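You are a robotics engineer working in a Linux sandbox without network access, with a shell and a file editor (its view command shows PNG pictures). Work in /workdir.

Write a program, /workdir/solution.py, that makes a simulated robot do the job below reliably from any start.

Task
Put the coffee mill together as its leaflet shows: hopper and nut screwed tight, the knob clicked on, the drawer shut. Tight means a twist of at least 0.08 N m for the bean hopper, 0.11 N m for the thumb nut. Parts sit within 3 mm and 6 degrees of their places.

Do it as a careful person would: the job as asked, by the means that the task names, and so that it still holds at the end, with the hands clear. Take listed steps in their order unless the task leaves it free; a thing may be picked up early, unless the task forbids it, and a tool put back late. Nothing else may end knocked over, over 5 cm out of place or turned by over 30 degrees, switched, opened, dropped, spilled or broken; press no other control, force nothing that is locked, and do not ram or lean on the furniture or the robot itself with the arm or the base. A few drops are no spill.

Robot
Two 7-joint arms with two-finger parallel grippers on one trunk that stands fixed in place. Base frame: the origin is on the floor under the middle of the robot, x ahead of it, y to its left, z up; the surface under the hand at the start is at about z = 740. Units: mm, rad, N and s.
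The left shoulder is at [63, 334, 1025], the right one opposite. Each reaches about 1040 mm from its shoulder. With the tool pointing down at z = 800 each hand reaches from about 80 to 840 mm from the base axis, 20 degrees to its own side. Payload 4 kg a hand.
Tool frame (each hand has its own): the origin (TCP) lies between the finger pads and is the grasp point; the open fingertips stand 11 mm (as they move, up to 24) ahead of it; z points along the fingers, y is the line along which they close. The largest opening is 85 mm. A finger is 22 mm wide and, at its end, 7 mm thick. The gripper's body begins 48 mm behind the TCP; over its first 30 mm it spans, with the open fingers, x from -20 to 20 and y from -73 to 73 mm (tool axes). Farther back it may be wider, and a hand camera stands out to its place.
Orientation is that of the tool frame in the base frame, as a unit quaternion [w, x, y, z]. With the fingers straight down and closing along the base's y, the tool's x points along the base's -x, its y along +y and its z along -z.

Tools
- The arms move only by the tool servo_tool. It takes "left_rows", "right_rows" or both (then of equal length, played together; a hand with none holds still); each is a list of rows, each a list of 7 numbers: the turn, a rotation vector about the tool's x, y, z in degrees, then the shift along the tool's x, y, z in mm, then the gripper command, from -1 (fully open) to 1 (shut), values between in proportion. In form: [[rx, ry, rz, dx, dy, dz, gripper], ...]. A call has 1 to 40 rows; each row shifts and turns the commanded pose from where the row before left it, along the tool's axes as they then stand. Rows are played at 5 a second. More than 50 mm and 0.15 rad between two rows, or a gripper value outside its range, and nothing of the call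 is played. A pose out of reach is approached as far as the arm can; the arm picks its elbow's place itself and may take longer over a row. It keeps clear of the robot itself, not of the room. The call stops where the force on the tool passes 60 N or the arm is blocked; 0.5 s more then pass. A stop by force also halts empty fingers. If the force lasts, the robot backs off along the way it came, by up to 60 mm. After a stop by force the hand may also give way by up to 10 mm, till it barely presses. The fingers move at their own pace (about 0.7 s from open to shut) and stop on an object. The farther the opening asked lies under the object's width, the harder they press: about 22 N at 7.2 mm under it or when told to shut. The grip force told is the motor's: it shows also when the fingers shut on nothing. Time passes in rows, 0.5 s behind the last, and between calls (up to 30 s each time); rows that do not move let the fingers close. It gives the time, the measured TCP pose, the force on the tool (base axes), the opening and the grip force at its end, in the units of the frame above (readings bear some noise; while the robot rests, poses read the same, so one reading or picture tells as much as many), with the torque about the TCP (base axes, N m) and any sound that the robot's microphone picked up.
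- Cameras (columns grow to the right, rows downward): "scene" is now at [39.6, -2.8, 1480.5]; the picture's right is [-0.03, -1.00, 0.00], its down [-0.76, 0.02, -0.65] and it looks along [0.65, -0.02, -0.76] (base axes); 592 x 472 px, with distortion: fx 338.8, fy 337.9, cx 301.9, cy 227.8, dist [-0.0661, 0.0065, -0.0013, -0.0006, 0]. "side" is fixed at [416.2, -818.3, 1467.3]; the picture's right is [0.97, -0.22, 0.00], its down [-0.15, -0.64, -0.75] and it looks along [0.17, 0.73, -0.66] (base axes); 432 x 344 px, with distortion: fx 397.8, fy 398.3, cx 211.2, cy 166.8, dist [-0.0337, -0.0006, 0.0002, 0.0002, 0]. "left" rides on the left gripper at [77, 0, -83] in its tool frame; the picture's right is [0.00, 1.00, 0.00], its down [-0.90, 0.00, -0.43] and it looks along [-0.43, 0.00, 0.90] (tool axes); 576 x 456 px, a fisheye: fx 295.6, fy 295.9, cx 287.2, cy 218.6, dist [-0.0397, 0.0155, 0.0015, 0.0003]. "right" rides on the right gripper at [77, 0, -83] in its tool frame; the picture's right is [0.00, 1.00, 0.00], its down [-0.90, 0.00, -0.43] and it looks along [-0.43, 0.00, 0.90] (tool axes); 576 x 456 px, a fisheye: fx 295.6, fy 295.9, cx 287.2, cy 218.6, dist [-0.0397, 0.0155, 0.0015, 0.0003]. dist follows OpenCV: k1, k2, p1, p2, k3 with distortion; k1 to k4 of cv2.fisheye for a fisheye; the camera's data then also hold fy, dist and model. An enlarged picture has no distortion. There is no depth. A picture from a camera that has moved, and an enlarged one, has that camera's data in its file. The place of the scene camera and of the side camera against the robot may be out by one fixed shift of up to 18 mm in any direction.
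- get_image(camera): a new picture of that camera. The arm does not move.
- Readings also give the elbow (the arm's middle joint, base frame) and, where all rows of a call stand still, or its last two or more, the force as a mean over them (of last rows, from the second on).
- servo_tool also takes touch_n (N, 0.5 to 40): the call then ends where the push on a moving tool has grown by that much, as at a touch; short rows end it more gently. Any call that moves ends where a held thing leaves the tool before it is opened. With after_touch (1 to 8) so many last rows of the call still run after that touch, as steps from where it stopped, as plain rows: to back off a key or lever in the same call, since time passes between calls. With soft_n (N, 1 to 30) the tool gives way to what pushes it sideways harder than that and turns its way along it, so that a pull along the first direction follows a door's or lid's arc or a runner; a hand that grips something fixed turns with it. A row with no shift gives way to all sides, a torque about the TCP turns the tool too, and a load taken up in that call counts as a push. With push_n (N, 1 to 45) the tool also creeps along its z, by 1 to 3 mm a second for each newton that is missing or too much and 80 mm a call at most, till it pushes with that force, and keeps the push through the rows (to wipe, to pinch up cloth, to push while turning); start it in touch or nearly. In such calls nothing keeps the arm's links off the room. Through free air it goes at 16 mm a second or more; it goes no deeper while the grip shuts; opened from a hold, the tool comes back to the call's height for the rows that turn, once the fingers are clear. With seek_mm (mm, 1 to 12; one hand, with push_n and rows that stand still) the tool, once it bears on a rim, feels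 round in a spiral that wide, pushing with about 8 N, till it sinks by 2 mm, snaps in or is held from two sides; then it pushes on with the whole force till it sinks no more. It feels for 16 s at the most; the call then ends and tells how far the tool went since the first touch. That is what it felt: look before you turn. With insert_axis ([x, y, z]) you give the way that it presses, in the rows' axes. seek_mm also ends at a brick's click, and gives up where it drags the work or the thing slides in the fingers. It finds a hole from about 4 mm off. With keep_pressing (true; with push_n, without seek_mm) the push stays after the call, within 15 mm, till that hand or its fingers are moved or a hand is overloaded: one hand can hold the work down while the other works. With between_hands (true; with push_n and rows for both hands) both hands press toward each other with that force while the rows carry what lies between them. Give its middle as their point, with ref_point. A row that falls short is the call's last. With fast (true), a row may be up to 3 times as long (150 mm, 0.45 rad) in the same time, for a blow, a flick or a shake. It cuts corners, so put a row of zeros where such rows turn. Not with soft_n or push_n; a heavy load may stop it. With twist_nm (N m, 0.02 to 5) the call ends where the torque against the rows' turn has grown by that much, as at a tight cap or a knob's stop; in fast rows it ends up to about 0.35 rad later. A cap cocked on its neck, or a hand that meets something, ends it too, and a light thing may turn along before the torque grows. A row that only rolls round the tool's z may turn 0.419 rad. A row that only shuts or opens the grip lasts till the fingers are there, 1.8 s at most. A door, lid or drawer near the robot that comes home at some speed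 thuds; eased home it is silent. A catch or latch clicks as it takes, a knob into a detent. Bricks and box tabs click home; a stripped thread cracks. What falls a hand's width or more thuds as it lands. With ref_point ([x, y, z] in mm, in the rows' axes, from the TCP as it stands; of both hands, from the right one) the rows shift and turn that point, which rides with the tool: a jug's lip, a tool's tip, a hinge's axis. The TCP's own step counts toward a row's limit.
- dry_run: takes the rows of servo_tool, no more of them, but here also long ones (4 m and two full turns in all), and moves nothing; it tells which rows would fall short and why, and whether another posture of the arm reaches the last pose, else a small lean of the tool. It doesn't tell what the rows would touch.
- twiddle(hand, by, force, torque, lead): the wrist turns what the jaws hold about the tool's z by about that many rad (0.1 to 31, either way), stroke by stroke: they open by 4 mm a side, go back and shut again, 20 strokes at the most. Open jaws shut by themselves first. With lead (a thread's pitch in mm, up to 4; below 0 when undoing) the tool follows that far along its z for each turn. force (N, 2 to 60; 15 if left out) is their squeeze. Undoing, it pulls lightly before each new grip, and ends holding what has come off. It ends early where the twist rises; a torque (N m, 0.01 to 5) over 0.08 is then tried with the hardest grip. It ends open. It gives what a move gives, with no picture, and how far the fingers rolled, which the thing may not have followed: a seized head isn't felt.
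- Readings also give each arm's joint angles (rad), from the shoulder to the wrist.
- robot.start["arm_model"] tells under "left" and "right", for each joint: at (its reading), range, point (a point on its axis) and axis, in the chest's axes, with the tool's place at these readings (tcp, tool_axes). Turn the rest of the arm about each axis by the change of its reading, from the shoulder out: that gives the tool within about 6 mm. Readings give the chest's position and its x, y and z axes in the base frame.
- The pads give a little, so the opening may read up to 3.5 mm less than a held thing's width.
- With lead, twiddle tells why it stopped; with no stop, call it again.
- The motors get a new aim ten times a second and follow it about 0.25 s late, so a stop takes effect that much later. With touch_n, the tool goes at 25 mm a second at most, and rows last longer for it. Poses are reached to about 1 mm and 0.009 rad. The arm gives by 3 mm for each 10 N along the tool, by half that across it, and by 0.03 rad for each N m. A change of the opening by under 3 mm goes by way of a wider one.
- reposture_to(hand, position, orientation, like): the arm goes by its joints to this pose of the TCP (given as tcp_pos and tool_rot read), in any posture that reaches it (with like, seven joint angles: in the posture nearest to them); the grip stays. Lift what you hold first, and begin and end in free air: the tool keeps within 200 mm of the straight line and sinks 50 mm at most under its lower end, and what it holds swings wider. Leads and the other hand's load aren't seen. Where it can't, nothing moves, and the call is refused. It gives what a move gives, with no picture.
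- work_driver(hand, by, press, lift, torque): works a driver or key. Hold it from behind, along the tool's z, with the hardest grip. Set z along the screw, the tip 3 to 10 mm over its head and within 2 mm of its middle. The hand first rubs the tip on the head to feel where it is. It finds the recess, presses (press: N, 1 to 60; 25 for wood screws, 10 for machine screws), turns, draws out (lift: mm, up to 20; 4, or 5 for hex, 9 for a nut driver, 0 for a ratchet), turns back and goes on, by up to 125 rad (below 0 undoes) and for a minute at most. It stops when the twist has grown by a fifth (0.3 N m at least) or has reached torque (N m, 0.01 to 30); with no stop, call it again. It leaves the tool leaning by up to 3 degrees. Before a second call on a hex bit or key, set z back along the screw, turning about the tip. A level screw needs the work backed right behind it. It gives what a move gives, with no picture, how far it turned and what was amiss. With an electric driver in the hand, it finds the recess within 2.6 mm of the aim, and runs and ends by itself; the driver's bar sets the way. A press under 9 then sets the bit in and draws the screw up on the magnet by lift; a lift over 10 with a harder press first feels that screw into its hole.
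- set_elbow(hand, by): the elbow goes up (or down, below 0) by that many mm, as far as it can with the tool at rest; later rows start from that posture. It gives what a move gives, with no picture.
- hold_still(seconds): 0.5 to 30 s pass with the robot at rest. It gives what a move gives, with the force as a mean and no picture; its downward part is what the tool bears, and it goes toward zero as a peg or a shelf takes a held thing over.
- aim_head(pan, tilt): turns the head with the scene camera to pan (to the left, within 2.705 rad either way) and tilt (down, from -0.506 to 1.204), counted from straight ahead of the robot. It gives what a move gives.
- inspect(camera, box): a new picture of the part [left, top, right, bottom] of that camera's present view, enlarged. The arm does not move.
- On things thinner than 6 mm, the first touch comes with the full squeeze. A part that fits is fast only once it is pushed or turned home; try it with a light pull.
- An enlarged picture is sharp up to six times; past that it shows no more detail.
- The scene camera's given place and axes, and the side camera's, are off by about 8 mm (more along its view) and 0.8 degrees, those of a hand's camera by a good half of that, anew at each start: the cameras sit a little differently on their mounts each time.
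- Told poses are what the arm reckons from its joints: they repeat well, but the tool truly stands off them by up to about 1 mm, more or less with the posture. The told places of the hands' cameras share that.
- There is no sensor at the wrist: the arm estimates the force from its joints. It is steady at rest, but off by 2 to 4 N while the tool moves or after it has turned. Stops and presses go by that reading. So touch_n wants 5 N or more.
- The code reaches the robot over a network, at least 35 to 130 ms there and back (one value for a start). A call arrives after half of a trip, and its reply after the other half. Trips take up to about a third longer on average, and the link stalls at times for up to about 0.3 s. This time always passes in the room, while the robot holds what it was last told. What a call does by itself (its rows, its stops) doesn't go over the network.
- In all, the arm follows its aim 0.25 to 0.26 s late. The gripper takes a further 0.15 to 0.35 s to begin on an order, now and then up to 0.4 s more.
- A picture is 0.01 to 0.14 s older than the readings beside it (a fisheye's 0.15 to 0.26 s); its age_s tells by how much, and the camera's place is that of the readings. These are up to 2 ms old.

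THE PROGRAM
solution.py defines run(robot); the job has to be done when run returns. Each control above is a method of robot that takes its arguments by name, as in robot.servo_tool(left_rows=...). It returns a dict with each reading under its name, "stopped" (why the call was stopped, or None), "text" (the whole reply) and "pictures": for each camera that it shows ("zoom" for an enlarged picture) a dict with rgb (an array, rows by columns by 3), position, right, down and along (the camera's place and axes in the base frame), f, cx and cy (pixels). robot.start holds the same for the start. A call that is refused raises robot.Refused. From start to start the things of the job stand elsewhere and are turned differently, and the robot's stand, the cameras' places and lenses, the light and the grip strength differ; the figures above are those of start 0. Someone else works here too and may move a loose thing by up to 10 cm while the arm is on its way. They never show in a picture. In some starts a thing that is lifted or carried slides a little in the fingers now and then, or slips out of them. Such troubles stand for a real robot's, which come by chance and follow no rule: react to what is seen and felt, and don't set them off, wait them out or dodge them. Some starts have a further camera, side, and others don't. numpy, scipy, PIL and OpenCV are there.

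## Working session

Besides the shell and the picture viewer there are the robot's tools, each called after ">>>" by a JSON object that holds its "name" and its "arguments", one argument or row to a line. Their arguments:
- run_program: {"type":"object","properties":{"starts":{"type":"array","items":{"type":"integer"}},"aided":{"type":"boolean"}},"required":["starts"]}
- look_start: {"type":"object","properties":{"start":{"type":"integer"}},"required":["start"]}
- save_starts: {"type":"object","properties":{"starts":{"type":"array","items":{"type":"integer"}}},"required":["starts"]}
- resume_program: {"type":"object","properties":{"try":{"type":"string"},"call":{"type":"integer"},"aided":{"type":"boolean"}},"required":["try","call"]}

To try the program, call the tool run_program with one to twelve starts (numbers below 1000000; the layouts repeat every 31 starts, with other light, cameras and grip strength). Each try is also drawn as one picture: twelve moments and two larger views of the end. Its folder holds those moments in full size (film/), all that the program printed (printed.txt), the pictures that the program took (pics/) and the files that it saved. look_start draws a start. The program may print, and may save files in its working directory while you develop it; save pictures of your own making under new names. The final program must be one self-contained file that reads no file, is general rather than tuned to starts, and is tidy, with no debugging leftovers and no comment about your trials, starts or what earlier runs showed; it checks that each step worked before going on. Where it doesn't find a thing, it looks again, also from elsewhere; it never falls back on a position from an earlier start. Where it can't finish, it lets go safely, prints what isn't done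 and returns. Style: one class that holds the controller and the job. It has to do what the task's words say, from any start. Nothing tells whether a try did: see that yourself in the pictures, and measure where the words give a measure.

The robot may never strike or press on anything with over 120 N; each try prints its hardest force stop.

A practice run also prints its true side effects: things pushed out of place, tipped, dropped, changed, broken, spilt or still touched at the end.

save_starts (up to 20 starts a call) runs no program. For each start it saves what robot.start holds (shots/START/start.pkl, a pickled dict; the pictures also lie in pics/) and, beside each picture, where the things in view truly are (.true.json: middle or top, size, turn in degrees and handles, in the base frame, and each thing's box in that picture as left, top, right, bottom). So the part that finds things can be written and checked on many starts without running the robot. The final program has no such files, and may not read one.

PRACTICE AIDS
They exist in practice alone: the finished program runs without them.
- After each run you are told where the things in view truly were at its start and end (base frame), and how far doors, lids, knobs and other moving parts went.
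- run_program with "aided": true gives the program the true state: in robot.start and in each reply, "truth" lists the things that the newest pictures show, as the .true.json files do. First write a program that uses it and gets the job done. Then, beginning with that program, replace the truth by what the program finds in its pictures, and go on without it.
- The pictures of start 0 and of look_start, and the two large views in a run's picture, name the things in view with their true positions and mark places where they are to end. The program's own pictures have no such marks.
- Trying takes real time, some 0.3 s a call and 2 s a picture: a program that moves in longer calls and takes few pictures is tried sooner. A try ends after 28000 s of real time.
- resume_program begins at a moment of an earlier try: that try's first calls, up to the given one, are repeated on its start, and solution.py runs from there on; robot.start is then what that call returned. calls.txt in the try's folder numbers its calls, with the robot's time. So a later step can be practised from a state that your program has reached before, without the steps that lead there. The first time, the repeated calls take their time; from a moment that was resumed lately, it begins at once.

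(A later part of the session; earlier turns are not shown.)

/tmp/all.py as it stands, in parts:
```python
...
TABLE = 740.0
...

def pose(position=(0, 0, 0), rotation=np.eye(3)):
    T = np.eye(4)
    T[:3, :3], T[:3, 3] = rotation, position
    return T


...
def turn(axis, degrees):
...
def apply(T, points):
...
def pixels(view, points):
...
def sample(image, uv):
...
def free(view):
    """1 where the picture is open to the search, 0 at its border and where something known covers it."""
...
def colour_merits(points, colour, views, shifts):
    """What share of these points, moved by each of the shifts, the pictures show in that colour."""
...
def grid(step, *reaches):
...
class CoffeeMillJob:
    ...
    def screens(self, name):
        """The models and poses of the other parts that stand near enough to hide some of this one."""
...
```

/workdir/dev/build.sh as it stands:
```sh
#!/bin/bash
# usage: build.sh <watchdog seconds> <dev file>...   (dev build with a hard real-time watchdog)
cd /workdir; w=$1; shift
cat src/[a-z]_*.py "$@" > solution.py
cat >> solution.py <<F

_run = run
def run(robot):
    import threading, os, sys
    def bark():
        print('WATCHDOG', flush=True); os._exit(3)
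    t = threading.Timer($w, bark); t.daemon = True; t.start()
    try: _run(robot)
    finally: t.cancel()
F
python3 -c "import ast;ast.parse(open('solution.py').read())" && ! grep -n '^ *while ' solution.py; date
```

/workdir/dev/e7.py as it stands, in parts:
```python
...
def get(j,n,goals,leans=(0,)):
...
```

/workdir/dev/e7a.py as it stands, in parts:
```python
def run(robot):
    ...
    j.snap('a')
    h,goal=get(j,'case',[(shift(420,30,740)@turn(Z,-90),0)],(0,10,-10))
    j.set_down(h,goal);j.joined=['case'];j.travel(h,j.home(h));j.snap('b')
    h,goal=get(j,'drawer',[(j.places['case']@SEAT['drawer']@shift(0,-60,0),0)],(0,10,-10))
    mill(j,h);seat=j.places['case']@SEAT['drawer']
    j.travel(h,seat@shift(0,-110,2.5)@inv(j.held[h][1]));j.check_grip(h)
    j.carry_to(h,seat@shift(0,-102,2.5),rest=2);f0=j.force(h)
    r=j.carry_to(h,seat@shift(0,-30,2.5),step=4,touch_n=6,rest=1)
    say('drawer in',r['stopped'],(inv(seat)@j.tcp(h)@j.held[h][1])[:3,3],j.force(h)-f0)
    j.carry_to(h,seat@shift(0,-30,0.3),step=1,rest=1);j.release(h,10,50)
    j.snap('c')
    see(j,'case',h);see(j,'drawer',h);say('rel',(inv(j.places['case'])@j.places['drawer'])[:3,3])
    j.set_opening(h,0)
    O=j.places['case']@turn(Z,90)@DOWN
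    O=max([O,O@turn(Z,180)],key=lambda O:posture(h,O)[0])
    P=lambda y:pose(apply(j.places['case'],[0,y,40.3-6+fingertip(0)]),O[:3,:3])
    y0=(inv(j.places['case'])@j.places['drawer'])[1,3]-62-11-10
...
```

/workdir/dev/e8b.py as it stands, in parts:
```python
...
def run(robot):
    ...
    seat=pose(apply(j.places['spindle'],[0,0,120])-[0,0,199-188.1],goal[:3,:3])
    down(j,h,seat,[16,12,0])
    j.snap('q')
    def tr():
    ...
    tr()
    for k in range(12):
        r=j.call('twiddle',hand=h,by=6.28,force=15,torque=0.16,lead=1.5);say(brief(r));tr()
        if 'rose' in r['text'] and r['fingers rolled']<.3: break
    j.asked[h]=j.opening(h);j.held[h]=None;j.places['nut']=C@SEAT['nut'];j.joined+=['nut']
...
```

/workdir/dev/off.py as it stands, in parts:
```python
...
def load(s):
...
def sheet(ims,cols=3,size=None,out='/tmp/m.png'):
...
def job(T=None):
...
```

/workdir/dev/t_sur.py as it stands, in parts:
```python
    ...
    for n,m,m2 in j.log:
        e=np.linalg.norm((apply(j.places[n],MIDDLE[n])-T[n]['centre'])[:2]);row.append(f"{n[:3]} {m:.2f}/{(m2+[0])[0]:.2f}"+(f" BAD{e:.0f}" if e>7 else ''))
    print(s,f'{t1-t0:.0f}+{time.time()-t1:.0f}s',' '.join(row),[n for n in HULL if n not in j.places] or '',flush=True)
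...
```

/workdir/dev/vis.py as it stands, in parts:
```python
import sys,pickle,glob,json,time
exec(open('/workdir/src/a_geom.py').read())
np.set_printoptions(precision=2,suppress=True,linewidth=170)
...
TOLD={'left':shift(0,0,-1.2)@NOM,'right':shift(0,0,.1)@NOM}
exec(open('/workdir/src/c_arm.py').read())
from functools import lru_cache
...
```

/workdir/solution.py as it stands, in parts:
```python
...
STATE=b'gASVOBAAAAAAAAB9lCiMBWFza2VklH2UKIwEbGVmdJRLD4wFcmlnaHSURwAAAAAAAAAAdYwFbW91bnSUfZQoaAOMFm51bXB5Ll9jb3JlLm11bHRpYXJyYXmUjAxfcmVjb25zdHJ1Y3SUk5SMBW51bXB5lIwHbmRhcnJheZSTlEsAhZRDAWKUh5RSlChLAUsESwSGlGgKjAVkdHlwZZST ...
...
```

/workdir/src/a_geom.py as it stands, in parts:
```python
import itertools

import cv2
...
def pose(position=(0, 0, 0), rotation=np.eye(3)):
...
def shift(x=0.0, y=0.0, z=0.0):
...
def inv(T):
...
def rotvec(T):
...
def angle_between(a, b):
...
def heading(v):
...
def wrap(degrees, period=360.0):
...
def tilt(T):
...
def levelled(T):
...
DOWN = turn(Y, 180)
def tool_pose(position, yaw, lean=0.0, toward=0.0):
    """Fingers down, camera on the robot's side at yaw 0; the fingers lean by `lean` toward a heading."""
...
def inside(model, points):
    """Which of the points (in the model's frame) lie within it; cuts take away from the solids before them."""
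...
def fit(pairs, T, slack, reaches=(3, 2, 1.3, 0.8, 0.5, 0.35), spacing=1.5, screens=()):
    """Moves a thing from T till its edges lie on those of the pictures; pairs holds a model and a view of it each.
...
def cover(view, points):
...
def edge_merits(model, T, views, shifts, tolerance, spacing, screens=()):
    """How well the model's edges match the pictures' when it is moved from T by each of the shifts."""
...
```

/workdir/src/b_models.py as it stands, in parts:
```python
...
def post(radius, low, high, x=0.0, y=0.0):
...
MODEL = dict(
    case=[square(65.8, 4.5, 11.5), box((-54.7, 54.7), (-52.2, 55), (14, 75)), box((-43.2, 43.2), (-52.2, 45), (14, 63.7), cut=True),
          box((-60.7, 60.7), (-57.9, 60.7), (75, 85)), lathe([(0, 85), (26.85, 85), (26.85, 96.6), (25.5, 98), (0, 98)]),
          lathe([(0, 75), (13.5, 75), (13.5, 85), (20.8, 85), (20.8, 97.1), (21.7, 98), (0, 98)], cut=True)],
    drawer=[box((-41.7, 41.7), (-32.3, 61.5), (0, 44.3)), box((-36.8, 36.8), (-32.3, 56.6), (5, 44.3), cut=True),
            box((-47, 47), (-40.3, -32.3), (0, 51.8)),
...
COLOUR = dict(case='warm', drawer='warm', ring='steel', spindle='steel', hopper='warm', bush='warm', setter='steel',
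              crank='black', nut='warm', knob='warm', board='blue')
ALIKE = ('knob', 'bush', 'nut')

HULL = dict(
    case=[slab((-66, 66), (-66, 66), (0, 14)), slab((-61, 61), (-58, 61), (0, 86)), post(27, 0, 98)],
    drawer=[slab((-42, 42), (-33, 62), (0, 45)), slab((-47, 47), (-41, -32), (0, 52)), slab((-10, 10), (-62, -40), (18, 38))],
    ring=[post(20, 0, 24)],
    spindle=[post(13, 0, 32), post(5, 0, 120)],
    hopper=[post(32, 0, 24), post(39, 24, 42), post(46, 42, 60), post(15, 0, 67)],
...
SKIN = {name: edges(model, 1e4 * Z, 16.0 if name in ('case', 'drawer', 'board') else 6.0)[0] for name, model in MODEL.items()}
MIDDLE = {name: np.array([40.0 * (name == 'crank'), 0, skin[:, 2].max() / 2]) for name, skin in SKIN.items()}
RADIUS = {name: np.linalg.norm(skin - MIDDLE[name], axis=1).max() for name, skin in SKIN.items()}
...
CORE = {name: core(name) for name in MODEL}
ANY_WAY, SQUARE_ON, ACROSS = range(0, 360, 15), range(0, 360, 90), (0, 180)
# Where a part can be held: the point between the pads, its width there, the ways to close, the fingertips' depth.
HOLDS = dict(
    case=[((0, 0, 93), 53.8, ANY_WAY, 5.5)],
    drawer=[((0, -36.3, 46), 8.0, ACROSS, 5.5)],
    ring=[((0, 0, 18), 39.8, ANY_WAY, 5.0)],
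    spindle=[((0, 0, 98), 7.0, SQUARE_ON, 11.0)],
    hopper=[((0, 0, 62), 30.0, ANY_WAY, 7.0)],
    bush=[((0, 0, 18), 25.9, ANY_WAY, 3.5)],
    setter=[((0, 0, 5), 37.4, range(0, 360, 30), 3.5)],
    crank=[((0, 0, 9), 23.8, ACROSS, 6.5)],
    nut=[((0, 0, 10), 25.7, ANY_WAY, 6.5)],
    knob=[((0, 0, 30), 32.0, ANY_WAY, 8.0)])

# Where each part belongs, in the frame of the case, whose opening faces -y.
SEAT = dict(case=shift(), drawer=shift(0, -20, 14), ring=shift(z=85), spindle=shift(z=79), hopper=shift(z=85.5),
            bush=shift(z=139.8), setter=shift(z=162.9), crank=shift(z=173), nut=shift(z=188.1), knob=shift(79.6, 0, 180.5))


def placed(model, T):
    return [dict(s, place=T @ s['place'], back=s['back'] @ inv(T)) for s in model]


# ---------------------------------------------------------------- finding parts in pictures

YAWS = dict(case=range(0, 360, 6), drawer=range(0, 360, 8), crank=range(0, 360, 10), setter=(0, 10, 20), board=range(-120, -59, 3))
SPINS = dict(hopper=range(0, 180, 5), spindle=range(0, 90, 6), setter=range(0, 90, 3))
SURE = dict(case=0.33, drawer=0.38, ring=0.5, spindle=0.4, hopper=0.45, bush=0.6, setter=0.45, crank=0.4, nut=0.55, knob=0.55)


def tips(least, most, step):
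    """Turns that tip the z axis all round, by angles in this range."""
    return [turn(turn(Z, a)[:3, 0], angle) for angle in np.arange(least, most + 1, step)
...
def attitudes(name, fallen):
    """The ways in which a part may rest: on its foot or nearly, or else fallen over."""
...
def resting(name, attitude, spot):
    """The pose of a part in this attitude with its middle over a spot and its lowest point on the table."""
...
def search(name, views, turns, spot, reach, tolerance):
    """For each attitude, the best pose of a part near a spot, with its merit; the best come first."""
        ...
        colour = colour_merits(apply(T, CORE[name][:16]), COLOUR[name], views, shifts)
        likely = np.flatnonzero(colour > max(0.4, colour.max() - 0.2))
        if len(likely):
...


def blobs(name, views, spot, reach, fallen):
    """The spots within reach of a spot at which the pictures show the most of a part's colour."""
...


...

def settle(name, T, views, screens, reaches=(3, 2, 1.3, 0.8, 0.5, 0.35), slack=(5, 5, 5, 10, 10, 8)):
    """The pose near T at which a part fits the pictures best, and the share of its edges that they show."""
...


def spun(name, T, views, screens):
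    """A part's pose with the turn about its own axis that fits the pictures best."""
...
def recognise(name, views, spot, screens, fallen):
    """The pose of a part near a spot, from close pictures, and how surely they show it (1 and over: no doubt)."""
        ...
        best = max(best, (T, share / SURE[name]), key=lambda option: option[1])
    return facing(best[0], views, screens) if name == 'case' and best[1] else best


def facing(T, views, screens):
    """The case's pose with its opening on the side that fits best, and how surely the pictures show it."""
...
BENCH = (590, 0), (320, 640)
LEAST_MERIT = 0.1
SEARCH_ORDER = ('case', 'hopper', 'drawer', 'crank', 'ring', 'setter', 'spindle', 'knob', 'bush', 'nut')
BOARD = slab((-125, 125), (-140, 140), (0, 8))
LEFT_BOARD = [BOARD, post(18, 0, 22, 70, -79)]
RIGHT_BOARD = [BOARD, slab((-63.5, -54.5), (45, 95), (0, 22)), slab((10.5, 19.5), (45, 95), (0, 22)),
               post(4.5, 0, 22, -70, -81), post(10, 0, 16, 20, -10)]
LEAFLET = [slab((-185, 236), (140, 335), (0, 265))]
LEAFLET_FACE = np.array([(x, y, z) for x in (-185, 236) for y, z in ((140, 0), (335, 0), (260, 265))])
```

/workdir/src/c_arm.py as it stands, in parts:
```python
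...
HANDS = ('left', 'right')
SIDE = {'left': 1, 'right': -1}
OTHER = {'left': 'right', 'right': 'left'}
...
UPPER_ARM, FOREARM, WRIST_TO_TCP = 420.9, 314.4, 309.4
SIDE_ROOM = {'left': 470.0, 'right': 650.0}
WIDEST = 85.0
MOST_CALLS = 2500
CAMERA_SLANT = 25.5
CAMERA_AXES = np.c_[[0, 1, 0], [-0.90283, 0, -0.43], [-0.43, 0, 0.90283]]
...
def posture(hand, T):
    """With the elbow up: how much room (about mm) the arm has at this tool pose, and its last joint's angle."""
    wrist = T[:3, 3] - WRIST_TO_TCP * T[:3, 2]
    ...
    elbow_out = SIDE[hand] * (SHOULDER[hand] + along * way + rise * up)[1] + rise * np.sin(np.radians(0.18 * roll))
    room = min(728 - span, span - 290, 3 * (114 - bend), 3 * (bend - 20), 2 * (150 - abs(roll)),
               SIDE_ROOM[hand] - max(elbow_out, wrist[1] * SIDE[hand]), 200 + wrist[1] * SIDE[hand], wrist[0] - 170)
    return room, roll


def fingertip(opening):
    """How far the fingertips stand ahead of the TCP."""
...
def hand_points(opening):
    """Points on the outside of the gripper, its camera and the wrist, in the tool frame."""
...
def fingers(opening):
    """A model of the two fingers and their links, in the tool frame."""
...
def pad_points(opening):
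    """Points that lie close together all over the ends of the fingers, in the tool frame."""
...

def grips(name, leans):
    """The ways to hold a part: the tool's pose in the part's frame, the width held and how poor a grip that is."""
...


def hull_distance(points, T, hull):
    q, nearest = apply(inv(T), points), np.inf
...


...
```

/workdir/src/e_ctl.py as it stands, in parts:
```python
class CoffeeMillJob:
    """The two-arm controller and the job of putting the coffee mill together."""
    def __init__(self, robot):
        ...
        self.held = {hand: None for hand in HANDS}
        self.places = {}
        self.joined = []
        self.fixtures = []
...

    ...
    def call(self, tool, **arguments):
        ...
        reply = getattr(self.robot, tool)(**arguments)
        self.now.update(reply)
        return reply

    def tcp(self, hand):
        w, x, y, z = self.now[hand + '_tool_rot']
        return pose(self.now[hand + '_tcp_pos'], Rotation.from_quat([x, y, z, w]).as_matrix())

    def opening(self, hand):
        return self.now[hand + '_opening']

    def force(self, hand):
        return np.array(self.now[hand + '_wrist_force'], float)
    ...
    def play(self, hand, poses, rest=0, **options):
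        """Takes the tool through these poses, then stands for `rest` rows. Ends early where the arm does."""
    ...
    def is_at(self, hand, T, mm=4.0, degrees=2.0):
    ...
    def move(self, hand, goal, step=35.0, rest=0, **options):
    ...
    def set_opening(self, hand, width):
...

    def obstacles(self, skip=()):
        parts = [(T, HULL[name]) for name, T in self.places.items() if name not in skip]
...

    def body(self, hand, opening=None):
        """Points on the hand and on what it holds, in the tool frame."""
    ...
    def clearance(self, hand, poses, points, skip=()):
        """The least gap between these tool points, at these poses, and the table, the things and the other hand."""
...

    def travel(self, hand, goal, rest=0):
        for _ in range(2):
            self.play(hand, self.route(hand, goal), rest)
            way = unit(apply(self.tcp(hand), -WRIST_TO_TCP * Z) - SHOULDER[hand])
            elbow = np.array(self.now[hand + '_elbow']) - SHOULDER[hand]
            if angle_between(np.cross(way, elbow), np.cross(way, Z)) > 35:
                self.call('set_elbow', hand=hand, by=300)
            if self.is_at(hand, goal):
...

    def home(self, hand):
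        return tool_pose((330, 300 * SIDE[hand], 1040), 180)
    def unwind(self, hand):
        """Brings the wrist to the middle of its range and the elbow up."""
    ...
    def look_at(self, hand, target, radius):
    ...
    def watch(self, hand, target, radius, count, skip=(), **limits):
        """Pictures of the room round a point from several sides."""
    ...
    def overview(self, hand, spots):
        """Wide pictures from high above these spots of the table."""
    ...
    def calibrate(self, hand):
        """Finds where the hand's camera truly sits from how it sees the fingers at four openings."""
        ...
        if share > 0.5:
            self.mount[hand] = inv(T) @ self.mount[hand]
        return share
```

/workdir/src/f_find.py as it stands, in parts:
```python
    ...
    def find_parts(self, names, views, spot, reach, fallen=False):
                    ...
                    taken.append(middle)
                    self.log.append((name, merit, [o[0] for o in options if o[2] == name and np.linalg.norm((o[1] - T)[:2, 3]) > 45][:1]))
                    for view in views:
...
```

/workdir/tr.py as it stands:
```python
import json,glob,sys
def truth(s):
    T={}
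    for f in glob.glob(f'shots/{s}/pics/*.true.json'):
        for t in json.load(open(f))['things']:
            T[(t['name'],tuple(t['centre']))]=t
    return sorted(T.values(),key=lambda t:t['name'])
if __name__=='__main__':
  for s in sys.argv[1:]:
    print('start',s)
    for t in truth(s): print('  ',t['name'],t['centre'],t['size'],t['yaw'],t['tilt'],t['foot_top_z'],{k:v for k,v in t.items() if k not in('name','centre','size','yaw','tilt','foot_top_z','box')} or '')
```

View /tmp/m.png

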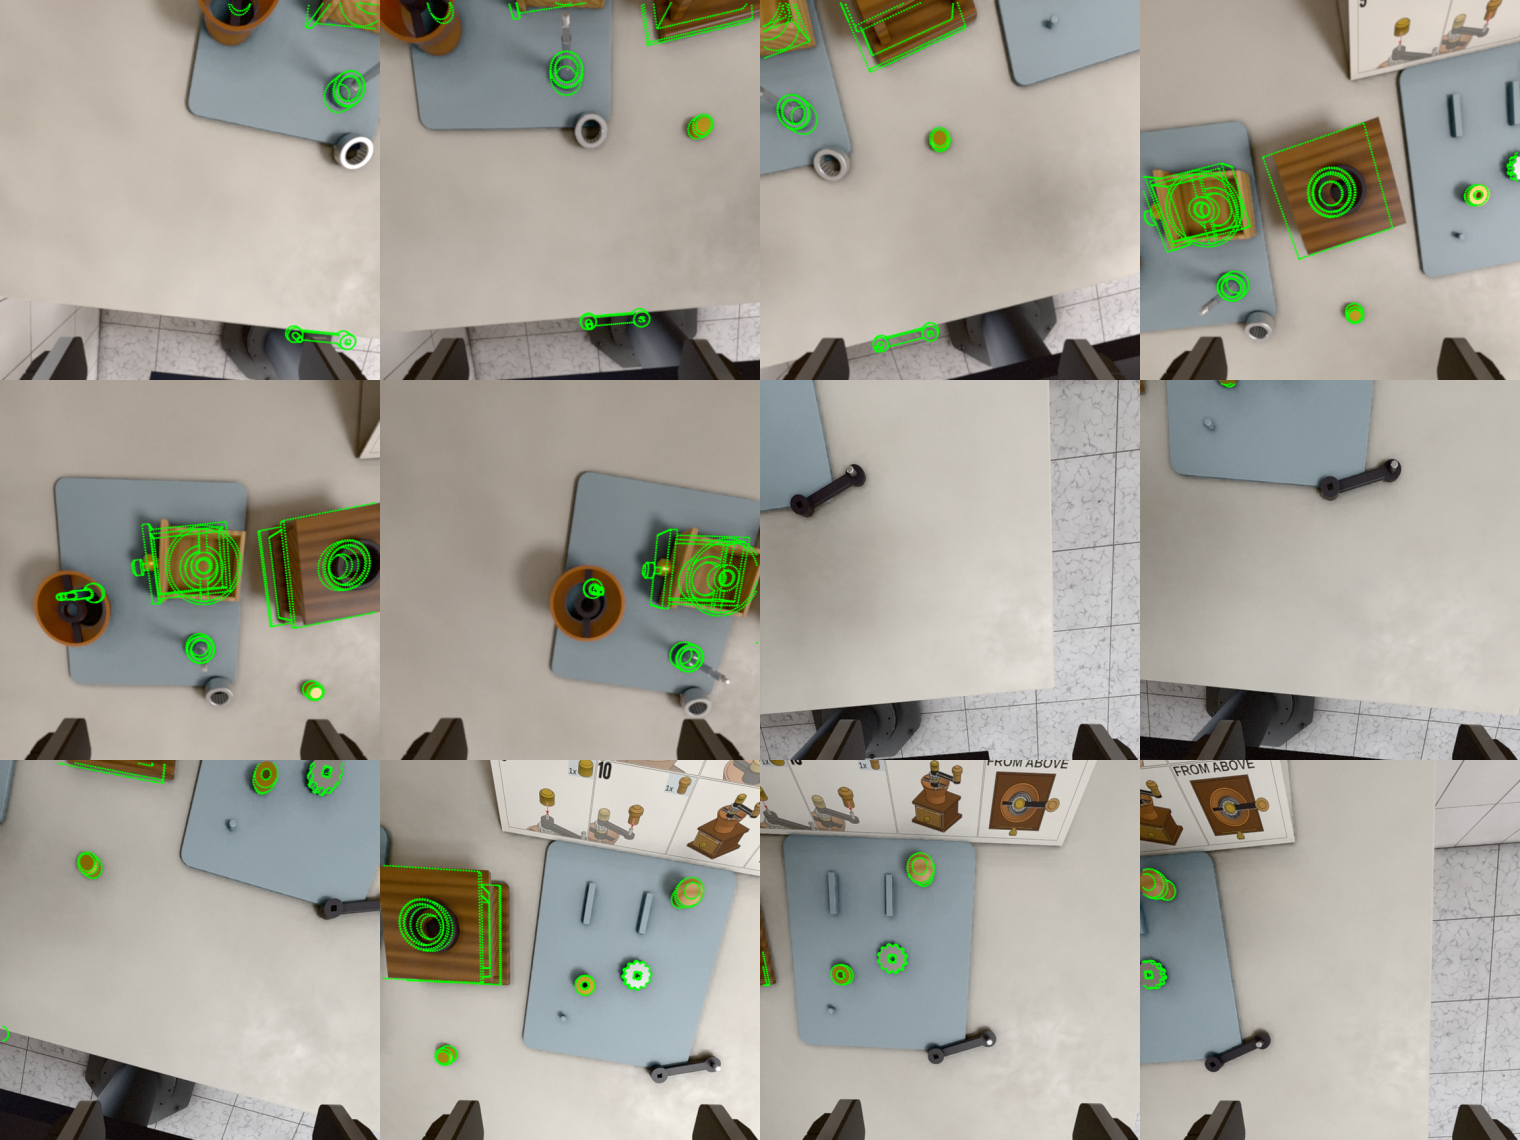

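```bash
cd /workdir; python3 - <<'E'
p='src/b_models.py';s=open(p).read()
a=s.index("def blobs(");b=s.index("def settle(")
s=s[:a]+'''def showing(views, point, size):
    return [view for view in views if sample(free(view), pixels(view, point + grid(size, size, size, 0))).any()]


def proof(name, T, views):
    """How plainly the wide pictures that hold all of a part show it at T, each allowed a small error of its own."""
    seen = [sample(free(view), pixels(view, apply(T, CORE[name]))).mean() for view in views]
    chosen = [view for view, share in zip(views, seen) if share > max(0.5, max(seen) - 0.1)][:4]
    shares = [settle(name, T, [view], (), (1.5, 1, 0.7), (1.5, 1.5, 0.3, 2, 2, 1))[1] for view in chosen]
    return sum(shares) / (len(shares) + 0.1) * colour_merits(apply(T, CORE[name]), COLOUR[name], views, np.zeros((1, 3)))[0] ** 0.5


def scan(name, views, spot, reach, fallen):
    """The likely poses of a part within reach of a spot, with their merits, from wide pictures; the best come first."""
    turns = [turn(Z, yaw) for yaw in YAWS.get(name, (0,)) if name != 'case' or yaw < 90]
    turns += attitudes(name, True)[::2] if fallen else []
    tolerance, tile = np.clip(RADIUS[name] / 22 * (name != 'spindle'), 1.6, 6), 60 if fallen else max(90, RADIUS[name])
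    rough = []
    for point in [*spot[:2], TABLE + 5 + min(MIDDLE[name][2], 25)] + grid(tile, *np.add(reach, tile / 2), 0):
        near = showing(views, point, tile / 2)
        if (colour_merits(grid(3, 3, 3, 0) + point, COLOUR[name], near, grid(6, tile / 2, tile / 2, 0)) > 0.5).any():
            rough += search(name, near, turns, point, tile / 2 + tolerance, tolerance)[:3]
    tried, found = [], []
    for _, T in sorted(rough, key=lambda option: -option[0]):
        middle = apply(T, MIDDLE[name])
        if len(tried) < 10 and sum(np.linalg.norm(middle - other) < 20 for other in tried) < (3 if name in YAWS or fallen else 1):
            tried.append(middle)
            near = showing(views, middle, RADIUS[name] / 2)
            T, _ = settle(name, T, near, (), [*tolerance * np.array([1.5, 1.2, 1, 0.7]), 1.3])
            found.append((proof(name, T, near), T))
    return sorted(found, key=lambda option: -option[0])


'''+s[b:]
s=s.replace("likely = np.flatnonzero(colour > max(0.4, colour.max() - 0.2))","likely = np.flatnonzero(colour > max(0.4, colour.max() - 0.35))")
open(p,'w').write(s)
E
export OMP_NUM_THREADS=1 OPENBLAS_NUM_THREADS=1; (timeout 280 python3 dev/t_sur.py 2,9,19 & timeout 280 python3 dev/t_sur.py 8,16,14; wait)
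```

```text
8 5+41s 1/0 1/-0 cas 0.37/0.14 hop 0.52/0.20 dra 0.56/0.08 cra 0.44/0.34 rin 0.44/0.31 set 0.34/0.20 spi 0.52/0.28 kno 0.61/0.27 bus 0.44/0.33 nut 0.30/0.33 
2 5+42s 1/0 1/-0 cas 0.39/0.14 hop 0.45/0.16 dra 0.53/0.14 cra 0.50/0.31 rin 0.30/0.30 set 0.46/0.23 spi 0.43/0.27 kno 0.66/0.21 bus 0.48/0.30 nut 0.44/0.29 
16 5+33s 1/0 2/-1 cas 0.38/0.17 hop 0.49/0.18 dra 0.61/0.03 cra 0.53/0.34 rin 0.40/0.32 set 0.47/0.15 spi 0.48/0.21 kno 0.65/0.20 bus 0.51/0.34 nut 0.34/0.33 
9 4+43s 1/-0 3/-0 cas 0.39/0.25 hop 0.53/0.20 dra 0.59/0.15 cra 0.25/0.24 BAD11 rin 0.47/0.35 set 0.42/0.19 spi 0.57/0.25 kno 0.65/0.27 nut 0.52/0.33 bus 0.41/0.28 
14 4+38s 1/0 2/0 cas 0.38/0.13 hop 0.35/0.17 dra 0.57/0.00 cra 0.31/0.26 rin 0.46/0.32 set 0.41/0.22 spi 0.54/0.22 kno 0.63/0.25 nut 0.46/0.32 bus 0.37/0.34 
19 5+40s 2/0 3/0 cas 0.37/0.16 hop 0.44/0.19 dra 0.48/0.00 cra 0.50/0.37 rin 0.40/0.33 set 0.43/0.00 spi 0.45/0.22 kno 0.60/0.19 nut 0.52/0.38 bus 0.40/0.42 
```

```bash
cd /workdir; python3 - <<'E'
p='src/b_models.py';s=open(p).read()
s=s.replace("SEARCH_ORDER = ('case', 'hopper', 'drawer', 'crank', 'ring', 'setter', 'spindle', 'knob', 'bush', 'nut')","SEARCH_ORDER = ('drawer', 'hopper', 'case', 'spindle', 'setter', 'ring', 'crank', 'knob', 'bush', 'nut')")
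s=s.replace("views, np.zeros((1, 3)))[0] ** 0.5","views, np.zeros((1, 3)))[0]")
open(p,'w').write(s)
p='src/f_find.py';s=open(p).read()
s=s.replace("self.log.append((name, merit, [o[0] for o in options if o[2] == name and np.linalg.norm((o[1] - T)[:2, 3]) > 45][:1]))","self.log.append((name, merit, [(o[0], apply(o[1], MIDDLE[name])) for o in options if o[2] == name and np.linalg.norm((o[1] - T)[:2, 3]) > 45][:1]))")
open(p,'w').write(s)
p='dev/t_sur.py';s=open(p).read()
s=s.replace("""row.append(f"{n[:3]} {m:.2f}/{(m2+[0])[0]:.2f}"+""","""row.append(f"{n[:3]} {m:.2f}"+(f"/{m2[0][0]:.2f}@{m2[0][1][:2].round()}" if m2 and m2[0][0]>.75*m else '')+""")
open(p,'w').write(s)
E
cat > dev/t_alike.py <<'E'
exec(open('/workdir/dev/off.py').read())
cv2.setNumThreads(1)
for s in map(int,sys.argv[1].split(',')):
    V,T=load(s);j=job(T);row=[]
    for n in ALIKE:
        row.append(n+':'+' '.join(f"{m[0]}{max(recognise(m,V[n],np.array(T[n]['centre'])+3,j.screens(n),f)[1] for f in (False,True)):.2f}" for m in ALIKE))
    print(s,' | '.join(row),flush=True)
E
export OMP_NUM_THREADS=1 OPENBLAS_NUM_THREADS=1
(python3 dev/t_sur.py 0,1,2,3,4,5,6,7,8,9,10,11,12,13,14,15,16,17,18,19 > /tmp/sur.txt 2>&1 &) ; sleep 3; (sh -c 'python3 dev/t_alike.py 0,7,8,14,16,19,2,5 > /tmp/alike.txt 2>&1; python3 dev/t_rec.py 0,1,2,3,4,5,6,7,8,9,10,11,12,13,14,15,16,17,18,19 > /tmp/rec.txt 2>&1' &) ; sleep 1; for s in $(seq 0 19); do python3 tr.py $s | awk '/start/{printf "\n%s:",$2} /case|board|hopper|drawer/{printf " %s(%d,%d)",substr($2,1,3),substr($3,2),$4; if($2=="case"||$2=="drawer") printf "%d",$9}'; done
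```

```text
0: hop(796,290) dra(491,247)-37 cas(672,-70)176 boa(644,-306) boa(648,174)
1: hop(799,315) dra(631,394)-88 cas(648,-3)-92 boa(644,-246) boa(630,244)
2: hop(699,403) dra(747,253)174 cas(734,69)-82 boa(733,-157) boa(717,310)
3: hop(667,349) dra(764,183)-85 cas(704,-5)-88 boa(715,240)
4: hop(712,337) dra(803,127)20 cas(646,-69)-96 boa(639,-295) boa(668,177)
5: hop(658,201) dra(720,59)57 cas(675,-121)-97 boa(667,109) boa(692,-344)
6: hop(592,324) dra(699,121)77 cas(513,-56)-27 boa(648,-300) boa(667,185)
7: hop(831,374) dra(682,292)13 cas(703,44)-92 boa(693,-201) boa(689,255)
8: hop(707,148) dra(462,-30)-112 cas(659,-70)-90 boa(627,-288) boa(658,167)
9: hop(448,116) dra(764,165)-70 cas(618,-9)-90 boa(639,-245) boa(668,239)
10: hop(732,424) dra(487,287)11 cas(664,47)-98 boa(621,-191) boa(661,283)
11: hop(808,260) dra(658,203)-175 cas(555,26)87 boa(635,-203)
12: hop(669,162) dra(714,43)-86 cas(638,-129)1 boa(639,-345) boa(666,99)
13: hop(591,488) dra(808,378)100 cas(496,134)-89 boa(642,388) boa(633,-102)
14: hop(723,410) dra(741,213)-63 cas(534,27)-99 boa(666,-212)
15: hop(800,252) dra(515,-80)-89 cas(684,-107)-85 boa(680,125) boa(672,-348)
16: hop(814,478) dra(728,241)173 cas(709,76)-99 boa(657,336)
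17: hop(766,497) dra(618,540)-158 cas(530,136)-68 boa(639,-95) boa(661,396)
18: hop(852,156) dra(691,159)-175 cas(713,-18)-89 boa(689,-245)
19: hop(536,430) dra(699,281)-79 cas(652,81)-89 boa(644,332) boa(621,-147)
```

```bash
cd /workdir; cat /tmp/sur.txt /tmp/alike.txt; ls shots | tr '\n' ' '; cat > /tmp/b.py <<'E'
exec(open('/workdir/dev/off.py').read())
ims=[]
for s in (17,13,16,19,12,5,6,0,2):
    S=pickle.load(open(f'/workdir/shots/{s}/start.pkl','rb'));p=S['pictures']['scene']
    x,y=np.meshgrid(np.arange(1100,100,-3.5),np.arange(900,-900,-3.5),indexing='ij');P=np.dstack([x,y,0*x+740]).reshape(-1,3)
    q=(P-p['position'])@np.c_[p['right'],p['down'],p['along']]
    uv=cv2.projectPoints(q,np.zeros(3),np.zeros(3),np.array([[p['f'],0,p['cx']],[0,p['f'],p['cy']],[0,0,1]]),np.array(p['dist'],float))[0].reshape(*x.shape,2)
    im=sample(p['rgb'],uv).copy()
    for yy in (500,600,700,800,-600,-700): im[::4,int((900-yy)/3.5)]=(255,0,0)
    for xx in (200,300): im[int((1100-xx)/3.5),::4]=(255,0,0)
    cv2.putText(im,str(s),(5,20),0,.7,(255,255,0),2);ims.append(im)
sheet(ims,3)
E
python3 /tmp/b.py
```

```text
0 5+47s 2/-0 1/-0 dra 0.59 hop 0.29 cas 0.36 spi 0.47 set 0.44 rin 0.40 cra 0.45 kno 0.67 nut 0.51 bus 0.48 
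1 5+49s 1/0 1/-0 dra 0.51 hop 0.34 cas 0.39 spi 0.49 set 0.45 rin 0.38 cra 0.40/0.32@[531. -62.] kno 0.59 bus 0.59 nut 0.52 
2 4+45s 1/0 3/-0 dra 0.53 hop 0.38 cas 0.36 spi 0.43 set 0.44 rin 0.30/0.28@[633. 247.] cra 0.47 kno 0.65 bus 0.48 nut 0.43 
3 4+53s 1/-0 1/0 dra 0.51 hop 0.34 cas 0.35 spi 0.48 set 0.38 rin 0.43 cra 0.43 kno 0.58 bus 0.43 nut 0.32/0.25@[ 684. -197.] 
0 knob:k1.41 b0.52 n0.64 | bush:k0.42 b1.42 n1.13 | nut:k0.41 b0.61 n1.37
7 knob:k1.31 b0.58 n0.74 | bush:k0.52 b1.40 n1.15 | nut:k0.55 b0.92 n1.48
8 knob:k1.30 b0.53 n0.59 | bush:k0.60 b1.29 n1.15 | nut:k0.57 b0.82 n1.21
14 knob:k1.05 b0.46 n0.65 | bush:k0.38 b1.22 n0.78 | nut:k0.47 b0.67 n0.99
16 knob:k1.45 b0.52 n0.62 | bush:k0.43 b1.37 n1.12 | nut:k0.56 b0.69 n1.36
19 knob:k1.39 b0.54 n0.65 | bush:k0.42 b1.42 n1.18 | nut:k0.64 b0.85 n1.33
2 knob:k1.19 b0.46 n0.55 | bush:k0.50 b1.18 n1.05 | nut:k0.44 b0.60 n1.28
5 knob:k1.19 b0.49 n0.61 | bush:k0.62 b1.05 n0.85 | nut:k0.41 b0.60 n1.26
0 1 10 11 12 13 14 15 16 17 18 19 2 3 4 5 6 7 8 9 
```

View /tmp/m.png

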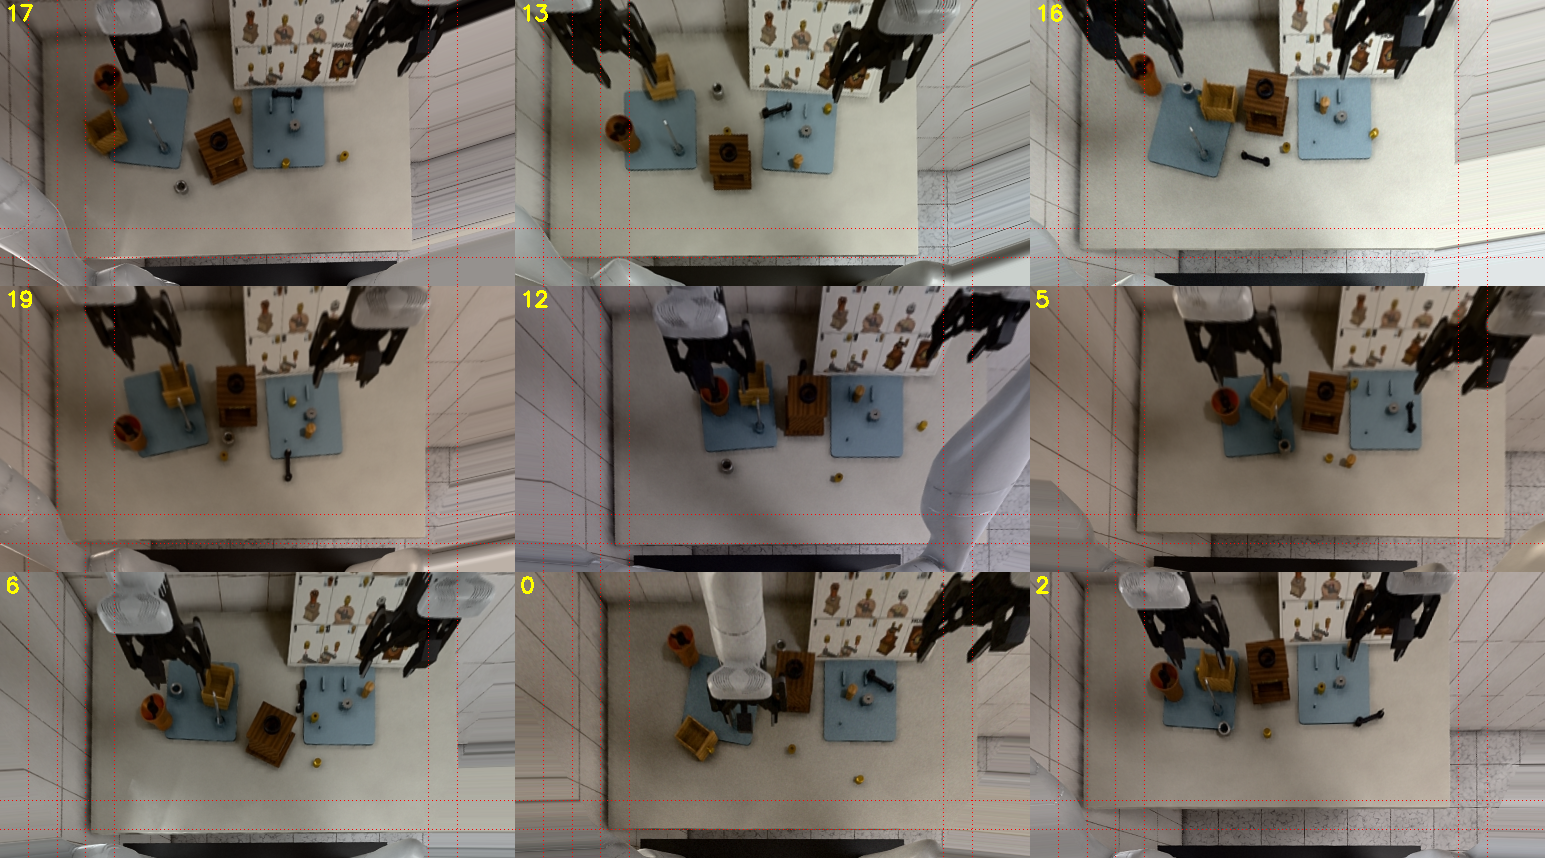

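```bash
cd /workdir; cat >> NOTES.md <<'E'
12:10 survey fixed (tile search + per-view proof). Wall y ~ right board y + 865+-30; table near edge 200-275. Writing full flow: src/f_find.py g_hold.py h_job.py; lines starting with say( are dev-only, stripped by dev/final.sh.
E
python3 - <<'E'
import re
p='src/c_arm.py';s=open(p).read()
s=s.replace("SIDE_ROOM = {'left': 470.0, 'right': 650.0}\n","SIDE_ROOM = {'left': 420.0, 'right': 650.0}\nBOARD_TO_WALL, LINK_WIDTH = 840.0, 85.0\n")
s=s.replace('''"""With the elbow up: how much room (about mm) the arm has at this tool pose, and its last joint's angle."""''',
 '''"""With the elbow up: the room (about mm) that the joints leave at a tool pose, the last joint's angle, and how
    far the arm stands out to its side."""''')
s=s.replace("""2 * (150 - abs(roll)),
               SIDE_ROOM[hand] - max(elbow_out, wrist[1] * SIDE[hand]), 200 + wrist[1] * SIDE[hand], wrist[0] - 170)
    return room, roll""","""2 * (150 - abs(roll)),
               200 + wrist[1] * SIDE[hand], wrist[0] - 170)
    return room, roll, max(elbow_out, wrist[1] * SIDE[hand], T[1, 3] * SIDE[hand])""")
a=s.index("def grips(");b=s.index("def hull_distance")
s=s[:a]+'''@functools.lru_cache(None)
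def grips(name, handy):
    """The ways to hold a part, best first: the tool's pose in the part's frame, the width held and how poor a grip
    that is. The handy ones are those with which it can be fitted."""
    found = []
    for rank, (point, width, closings, depth) in enumerate(HOLDS[name][:1] if handy else HOLDS[name]):
        ends = pad_points(width + 3)
        most = 15 if name == 'case' else 45 if handy else 180
        for closing, lean, less in itertools.product(closings, {*range(-most, most + 1, 15), -7, 7}, (0, 2.5, 5)):
            T = shift(*point) @ turn(Z, closing) @ turn(Y, lean) @ DOWN @ shift(z=depth - less - fingertip(width))
            if not inside(MODEL[name], apply(T, np.vstack([ends, ends + Z]))).any():
                found.append((T, width, 5 * rank + abs(lean) / (5 if handy else 15) + 2 * less))
    return sorted(found, key=lambda option: option[2])


'''+s[b:]
open(p,'w').write(s)

p='src/a_geom.py';s=open(p).read()
s=s.replace("import itertools\n","import functools\nimport itertools\n")
open(p,'w').write(s)

p='src/b_models.py';s=open(p).read()
a=s.index("HOLDS = dict(");b=s.index("def placed(")
s=s[:a]+'''HOLDS = dict(
    case=[((0, 0, 93), 53.8, ANY_WAY, 6.5)],
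    drawer=[((0, -36.3, 44), 8.0, ACROSS, 7.5), ((39.2, 5, 36), 4.9, (90, 270), 8.0), ((-39.2, 5, 36), 4.9, (90, 270), 8.0),
            ((0, 59, 36), 4.9, ACROSS, 8.0)],
    ring=[((0, 0, 18), 39.8, ANY_WAY, 4.0), ((0, 0, 12), 39.8, ANY_WAY, 8.0)],
    spindle=[((0, 0, 98), 7.0, SQUARE_ON, 11.0), ((0, 0, 62), 10.0, ANY_WAY, 8.0)],
    hopper=[((0, 0, 62), 30.0, ANY_WAY, 8.0), ((0, 0, 11), 63.4, ANY_WAY, 8.0)],
    bush=[((0, 0, 18), 25.9, ANY_WAY, 3.5), ((0, 0, 17), 25.9, ANY_WAY, 8.0)],
    setter=[((0, 0, 5), 37.4, range(0, 360, 30), 8.0)],
    crank=[((0, 0, 9), 23.8, ANY_WAY, 6.5), ((38, 0, 4), 13.4, ACROSS, 4.5), ((79.6, 0, 19), 8.2, ANY_WAY, 7.0)],
    nut=[((0, 0, 10), 25.7, ANY_WAY, 7.5)],
    knob=[((0, 0, 30), 32.0, ANY_WAY, 8.0)])

# Where each part belongs, in the leaflet's order and in the frame of the case, whose opening faces -y.
SEAT = dict(case=shift(), drawer=shift(0, -20, 14), ring=shift(z=85), spindle=shift(z=79), hopper=shift(z=85.5),
            bush=shift(z=139.8), setter=shift(z=162.9), crank=shift(z=173), nut=shift(z=188.1), knob=shift(79.6, 0, 180.5))
PIN = np.array([79.6, 0, 20])

# What each part goes onto, and the point of that which it has to meet.
MATE = dict(ring=('case', 98 * Z), spindle=('ring', 24 * Z), hopper=('case', 98 * Z), knob=('crank', PIN),
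            **dict.fromkeys(('bush', 'setter', 'crank', 'nut'), ('spindle', 110 * Z)))

# How far over its seat a part rests until it is screwed or clicked home.
PROUD = dict(hopper=6.0, nut=6.2, knob=4.0)

# The threads: pitch, the height of the fingertips on the part, and the twist (N m) at which it is well tight.
THREAD = dict(hopper=(4.0, 61.6, 0.12), nut=(1.0, 3.5, 0.16))


'''+s[b:]
s=s.replace("ALIKE = ('knob', 'bush', 'nut')\n","ALIKE = ('knob', 'bush', 'nut')\nROUND = ('ring', *ALIKE)\n")
s=s.replace("""    return facing(best[0], views, screens) if name == 'case' and best[1] else best
""","""    if name in ROUND and 30 < tilt(best[0]) < 170:
        return best[0] @ turn(Z, heading(best[0][2, :3])), best[1]
    return facing(best[0], views, screens) if name == 'case' and best[1] else best
""")
open(p,'w').write(s)

p='src/e_ctl.py';s=open(p).read()
s=re.sub(r"posture\(hand, (\w+)\)\[0\]",r"self.room(hand, \1)",s)
s=s.replace("""        self.places = {}
""","""        self.pinched = {hand: 0.0 for hand in HANDS}
        self.side_room = dict(SIDE_ROOM)
        self.steadying = None
        self.places = {}
        self.last_seen = {}
""")
s=s.replace("""        self.now.update(reply)
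        return reply
""","""        self.now.update(reply)
        for hand in HANDS:
            if self.held[hand] and self.opening(hand) < max(self.pinched[hand] - 9, min(self.pinched[hand] / 2, 2.5)):
                self.lose(hand)
        return reply

    def lose(self, hand):
        name, grip = self.held[hand]
        self.held[hand], self.last_seen[name] = None, apply(self.tcp(hand) @ grip, MIDDLE[name])
        raise RuntimeError(f'the {name} slipped out of the fingers')
""")
s=s.replace("""    def obstacles(self, skip=()):""","""    def room(self, hand, T):
        room, _, outmost = posture(hand, T)
        return min(room, self.side_room[hand] - outmost)

    def obstacles(self, skip=()):""")
s=s.replace("""    def travel(self, hand, goal, rest=0):
        for _ in range(2):
""","""    def travel(self, hand, goal, rest=0):
        \"\"\"Takes the tool to a pose by a clear way, with the other hand out of it; false if it does not get there.\"\"\"
        other = OTHER[hand]
        if other != self.steadying and not np.allclose(goal, self.home(hand)) and not self.is_at(other, self.home(other), 30, 20):
            self.travel(other, self.home(other))
        for _ in range(2):
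""")
s=s.replace("""    def home(self, hand):""","""    def reach(self, hand, goal, rest=0):
        if not self.travel(hand, goal, rest):
            raise RuntimeError(f'the {hand} hand did not get where it was sent')

    def home(self, hand):""")
s=s.replace("            self.mount[hand] = inv(T) @ self.mount[hand]\n        return share\n","            self.mount[hand] = inv(T) @ self.mount[hand]\n        say('calibrated', hand, round(share, 2))\n")
open(p,'w').write(s)
E
cat > src/f_find.py <<'E'

    # ------------------------------------------------------------ finding the parts

    def survey(self):
        """Wide pictures of the whole bench."""
        views = []
        for hand in HANDS:
            spots = [(x, SIDE[hand] * y) for x, ys in ((470, (400, 250, 85)), (720, (85, 250, 400))) for y in ys]
            views += self.overview(hand, spots)
        return views

    def find_boards(self, views):
        """Notes the two parts boards, the leaflet that stands behind the right one and the wall to the left."""
        boards = []
        self.cover_known(views)
        for _, T in scan('board', views, *BENCH, False):
            if len(boards) < 2 and all(np.linalg.norm((T - other)[:3, 3]) > 240 for other in boards):
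                boards.append(settle('board', T, views, (), (6, 4, 3, 2, 1.3), (10, 10, 0.3, 0.1, 0.1, 3))[0])
        if len(boards) < 2:
            raise RuntimeError('the parts boards were not found')
        right, left = sorted(boards, key=lambda T: T[1, 3])
        self.fixtures = [(right, RIGHT_BOARD), (left, LEFT_BOARD), (right, LEAFLET)]
        self.side_room['left'] = max(SIDE_ROOM['left'], right[1, 3] + BOARD_TO_WALL - LINK_WIDTH)

    def cover_known(self, views):
        for view in views:
            for finger in np.split(hand_points(WIDEST)[:60].reshape(5, 3, 2, 2, 3), 2, axis=2):
                cover(view, apply(view['tool'], finger.reshape(-1, 3) * [1.2, 1, 1]))
            for T, _ in self.fixtures[2:]:
                cover(view, apply(T, LEAFLET_FACE))
            for name, T in self.places.items():
                cover(view, apply(T, SKIN[name]))

    def find_parts(self, views):
        """Notes roughly where the parts are; each hides its place from the search for the next."""
        for group in SEARCH_ORDER:
            self.cover_known(views)
            options = [(merit, T, name) for name in group for merit, T in scan(name, views, *BENCH, False)]
            for merit, T, name in sorted(options, key=lambda option: -option[0]):
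                apart = [np.linalg.norm(apply(T, MIDDLE[name]) - self.middle(other)) > 24 for other in self.places]
                if name not in self.places and merit > LEAST_MERIT and all(apart):
                    self.places[name] = T
                    say('survey', name, round(merit, 2), self.middle(name), self.true(name))

    def middle(self, name):
        return apply(self.places[name], MIDDLE[name])

    def nearer_hand(self, point):
        return 'left' if point[1] > 0 else 'right'

    def forget(self, name):
        self.last_seen[name] = self.middle(name)
        del self.places[name]

    def leads(self, name):
        """Poses at which a part may be: its noted place, then the likeliest round where it was last, then anywhere."""
        for _ in ALIKE:
            if name in self.places:
                yield self.places[name]
        for near in (True, False) if name in self.last_seen else (False,):
            if near:
                spot, reach = np.clip(self.last_seen[name][:2], *np.transpose([(330, 800), (-480, 480)])), (190, 190)
                views = self.overview(self.nearer_hand(spot), spot + np.array([(-60, -80), (-60, 80), (70, 80), (70, -80)]))
            else:
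                (spot, reach), views = BENCH, self.survey()
            self.cover_known(views)
            for fallen in (False, True):
                for merit, T in scan(name, views, spot, reach, fallen)[:2]:
                    say('  lead', name, near, fallen, round(merit, 2), apply(T, MIDDLE[name]), self.true(name))
                    if merit > LEAST_MERIT:
                        yield T

    def locate(self, name):
        """Finds a loose part's exact pose; gives the hand that saw it and its pictures."""
        for T in self.leads(name):
            self.places[name] = T
            spot = self.middle(name)
            hand = self.nearer_hand(spot)
            views = self.watch(hand, spot, RADIUS[name] + 14, 3, skip=[name])
            if spot[2] > TABLE + 75:
                T, share = self.refine(name, views)
                sureness, seen = share / SURE[name], name
            else:
                T, sureness, seen = self.identify(name, views, spot)
            say('locate', name, hand, seen, round(sureness, 2), apply(T, MIDDLE[seen]), round(heading(T[:3, 0])), round(tilt(T)), self.true(name))
            self.forget(name)
            if sureness > LEAST_SURENESS:
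                if seen in self.places:
                    self.places[name] = self.places[seen]
                self.places[seen] = T
                if seen == name:
                    return hand, views
        raise RuntimeError(f'the {name} was not found')

    def identify(self, name, views, spot):
        """The pose, sureness and name of the part at a spot: this one or one that looks like it."""
        names = [other for other in ALIKE if other not in self.joined] if name in ALIKE else [name]
        options = []
        for fallen in (False, True):
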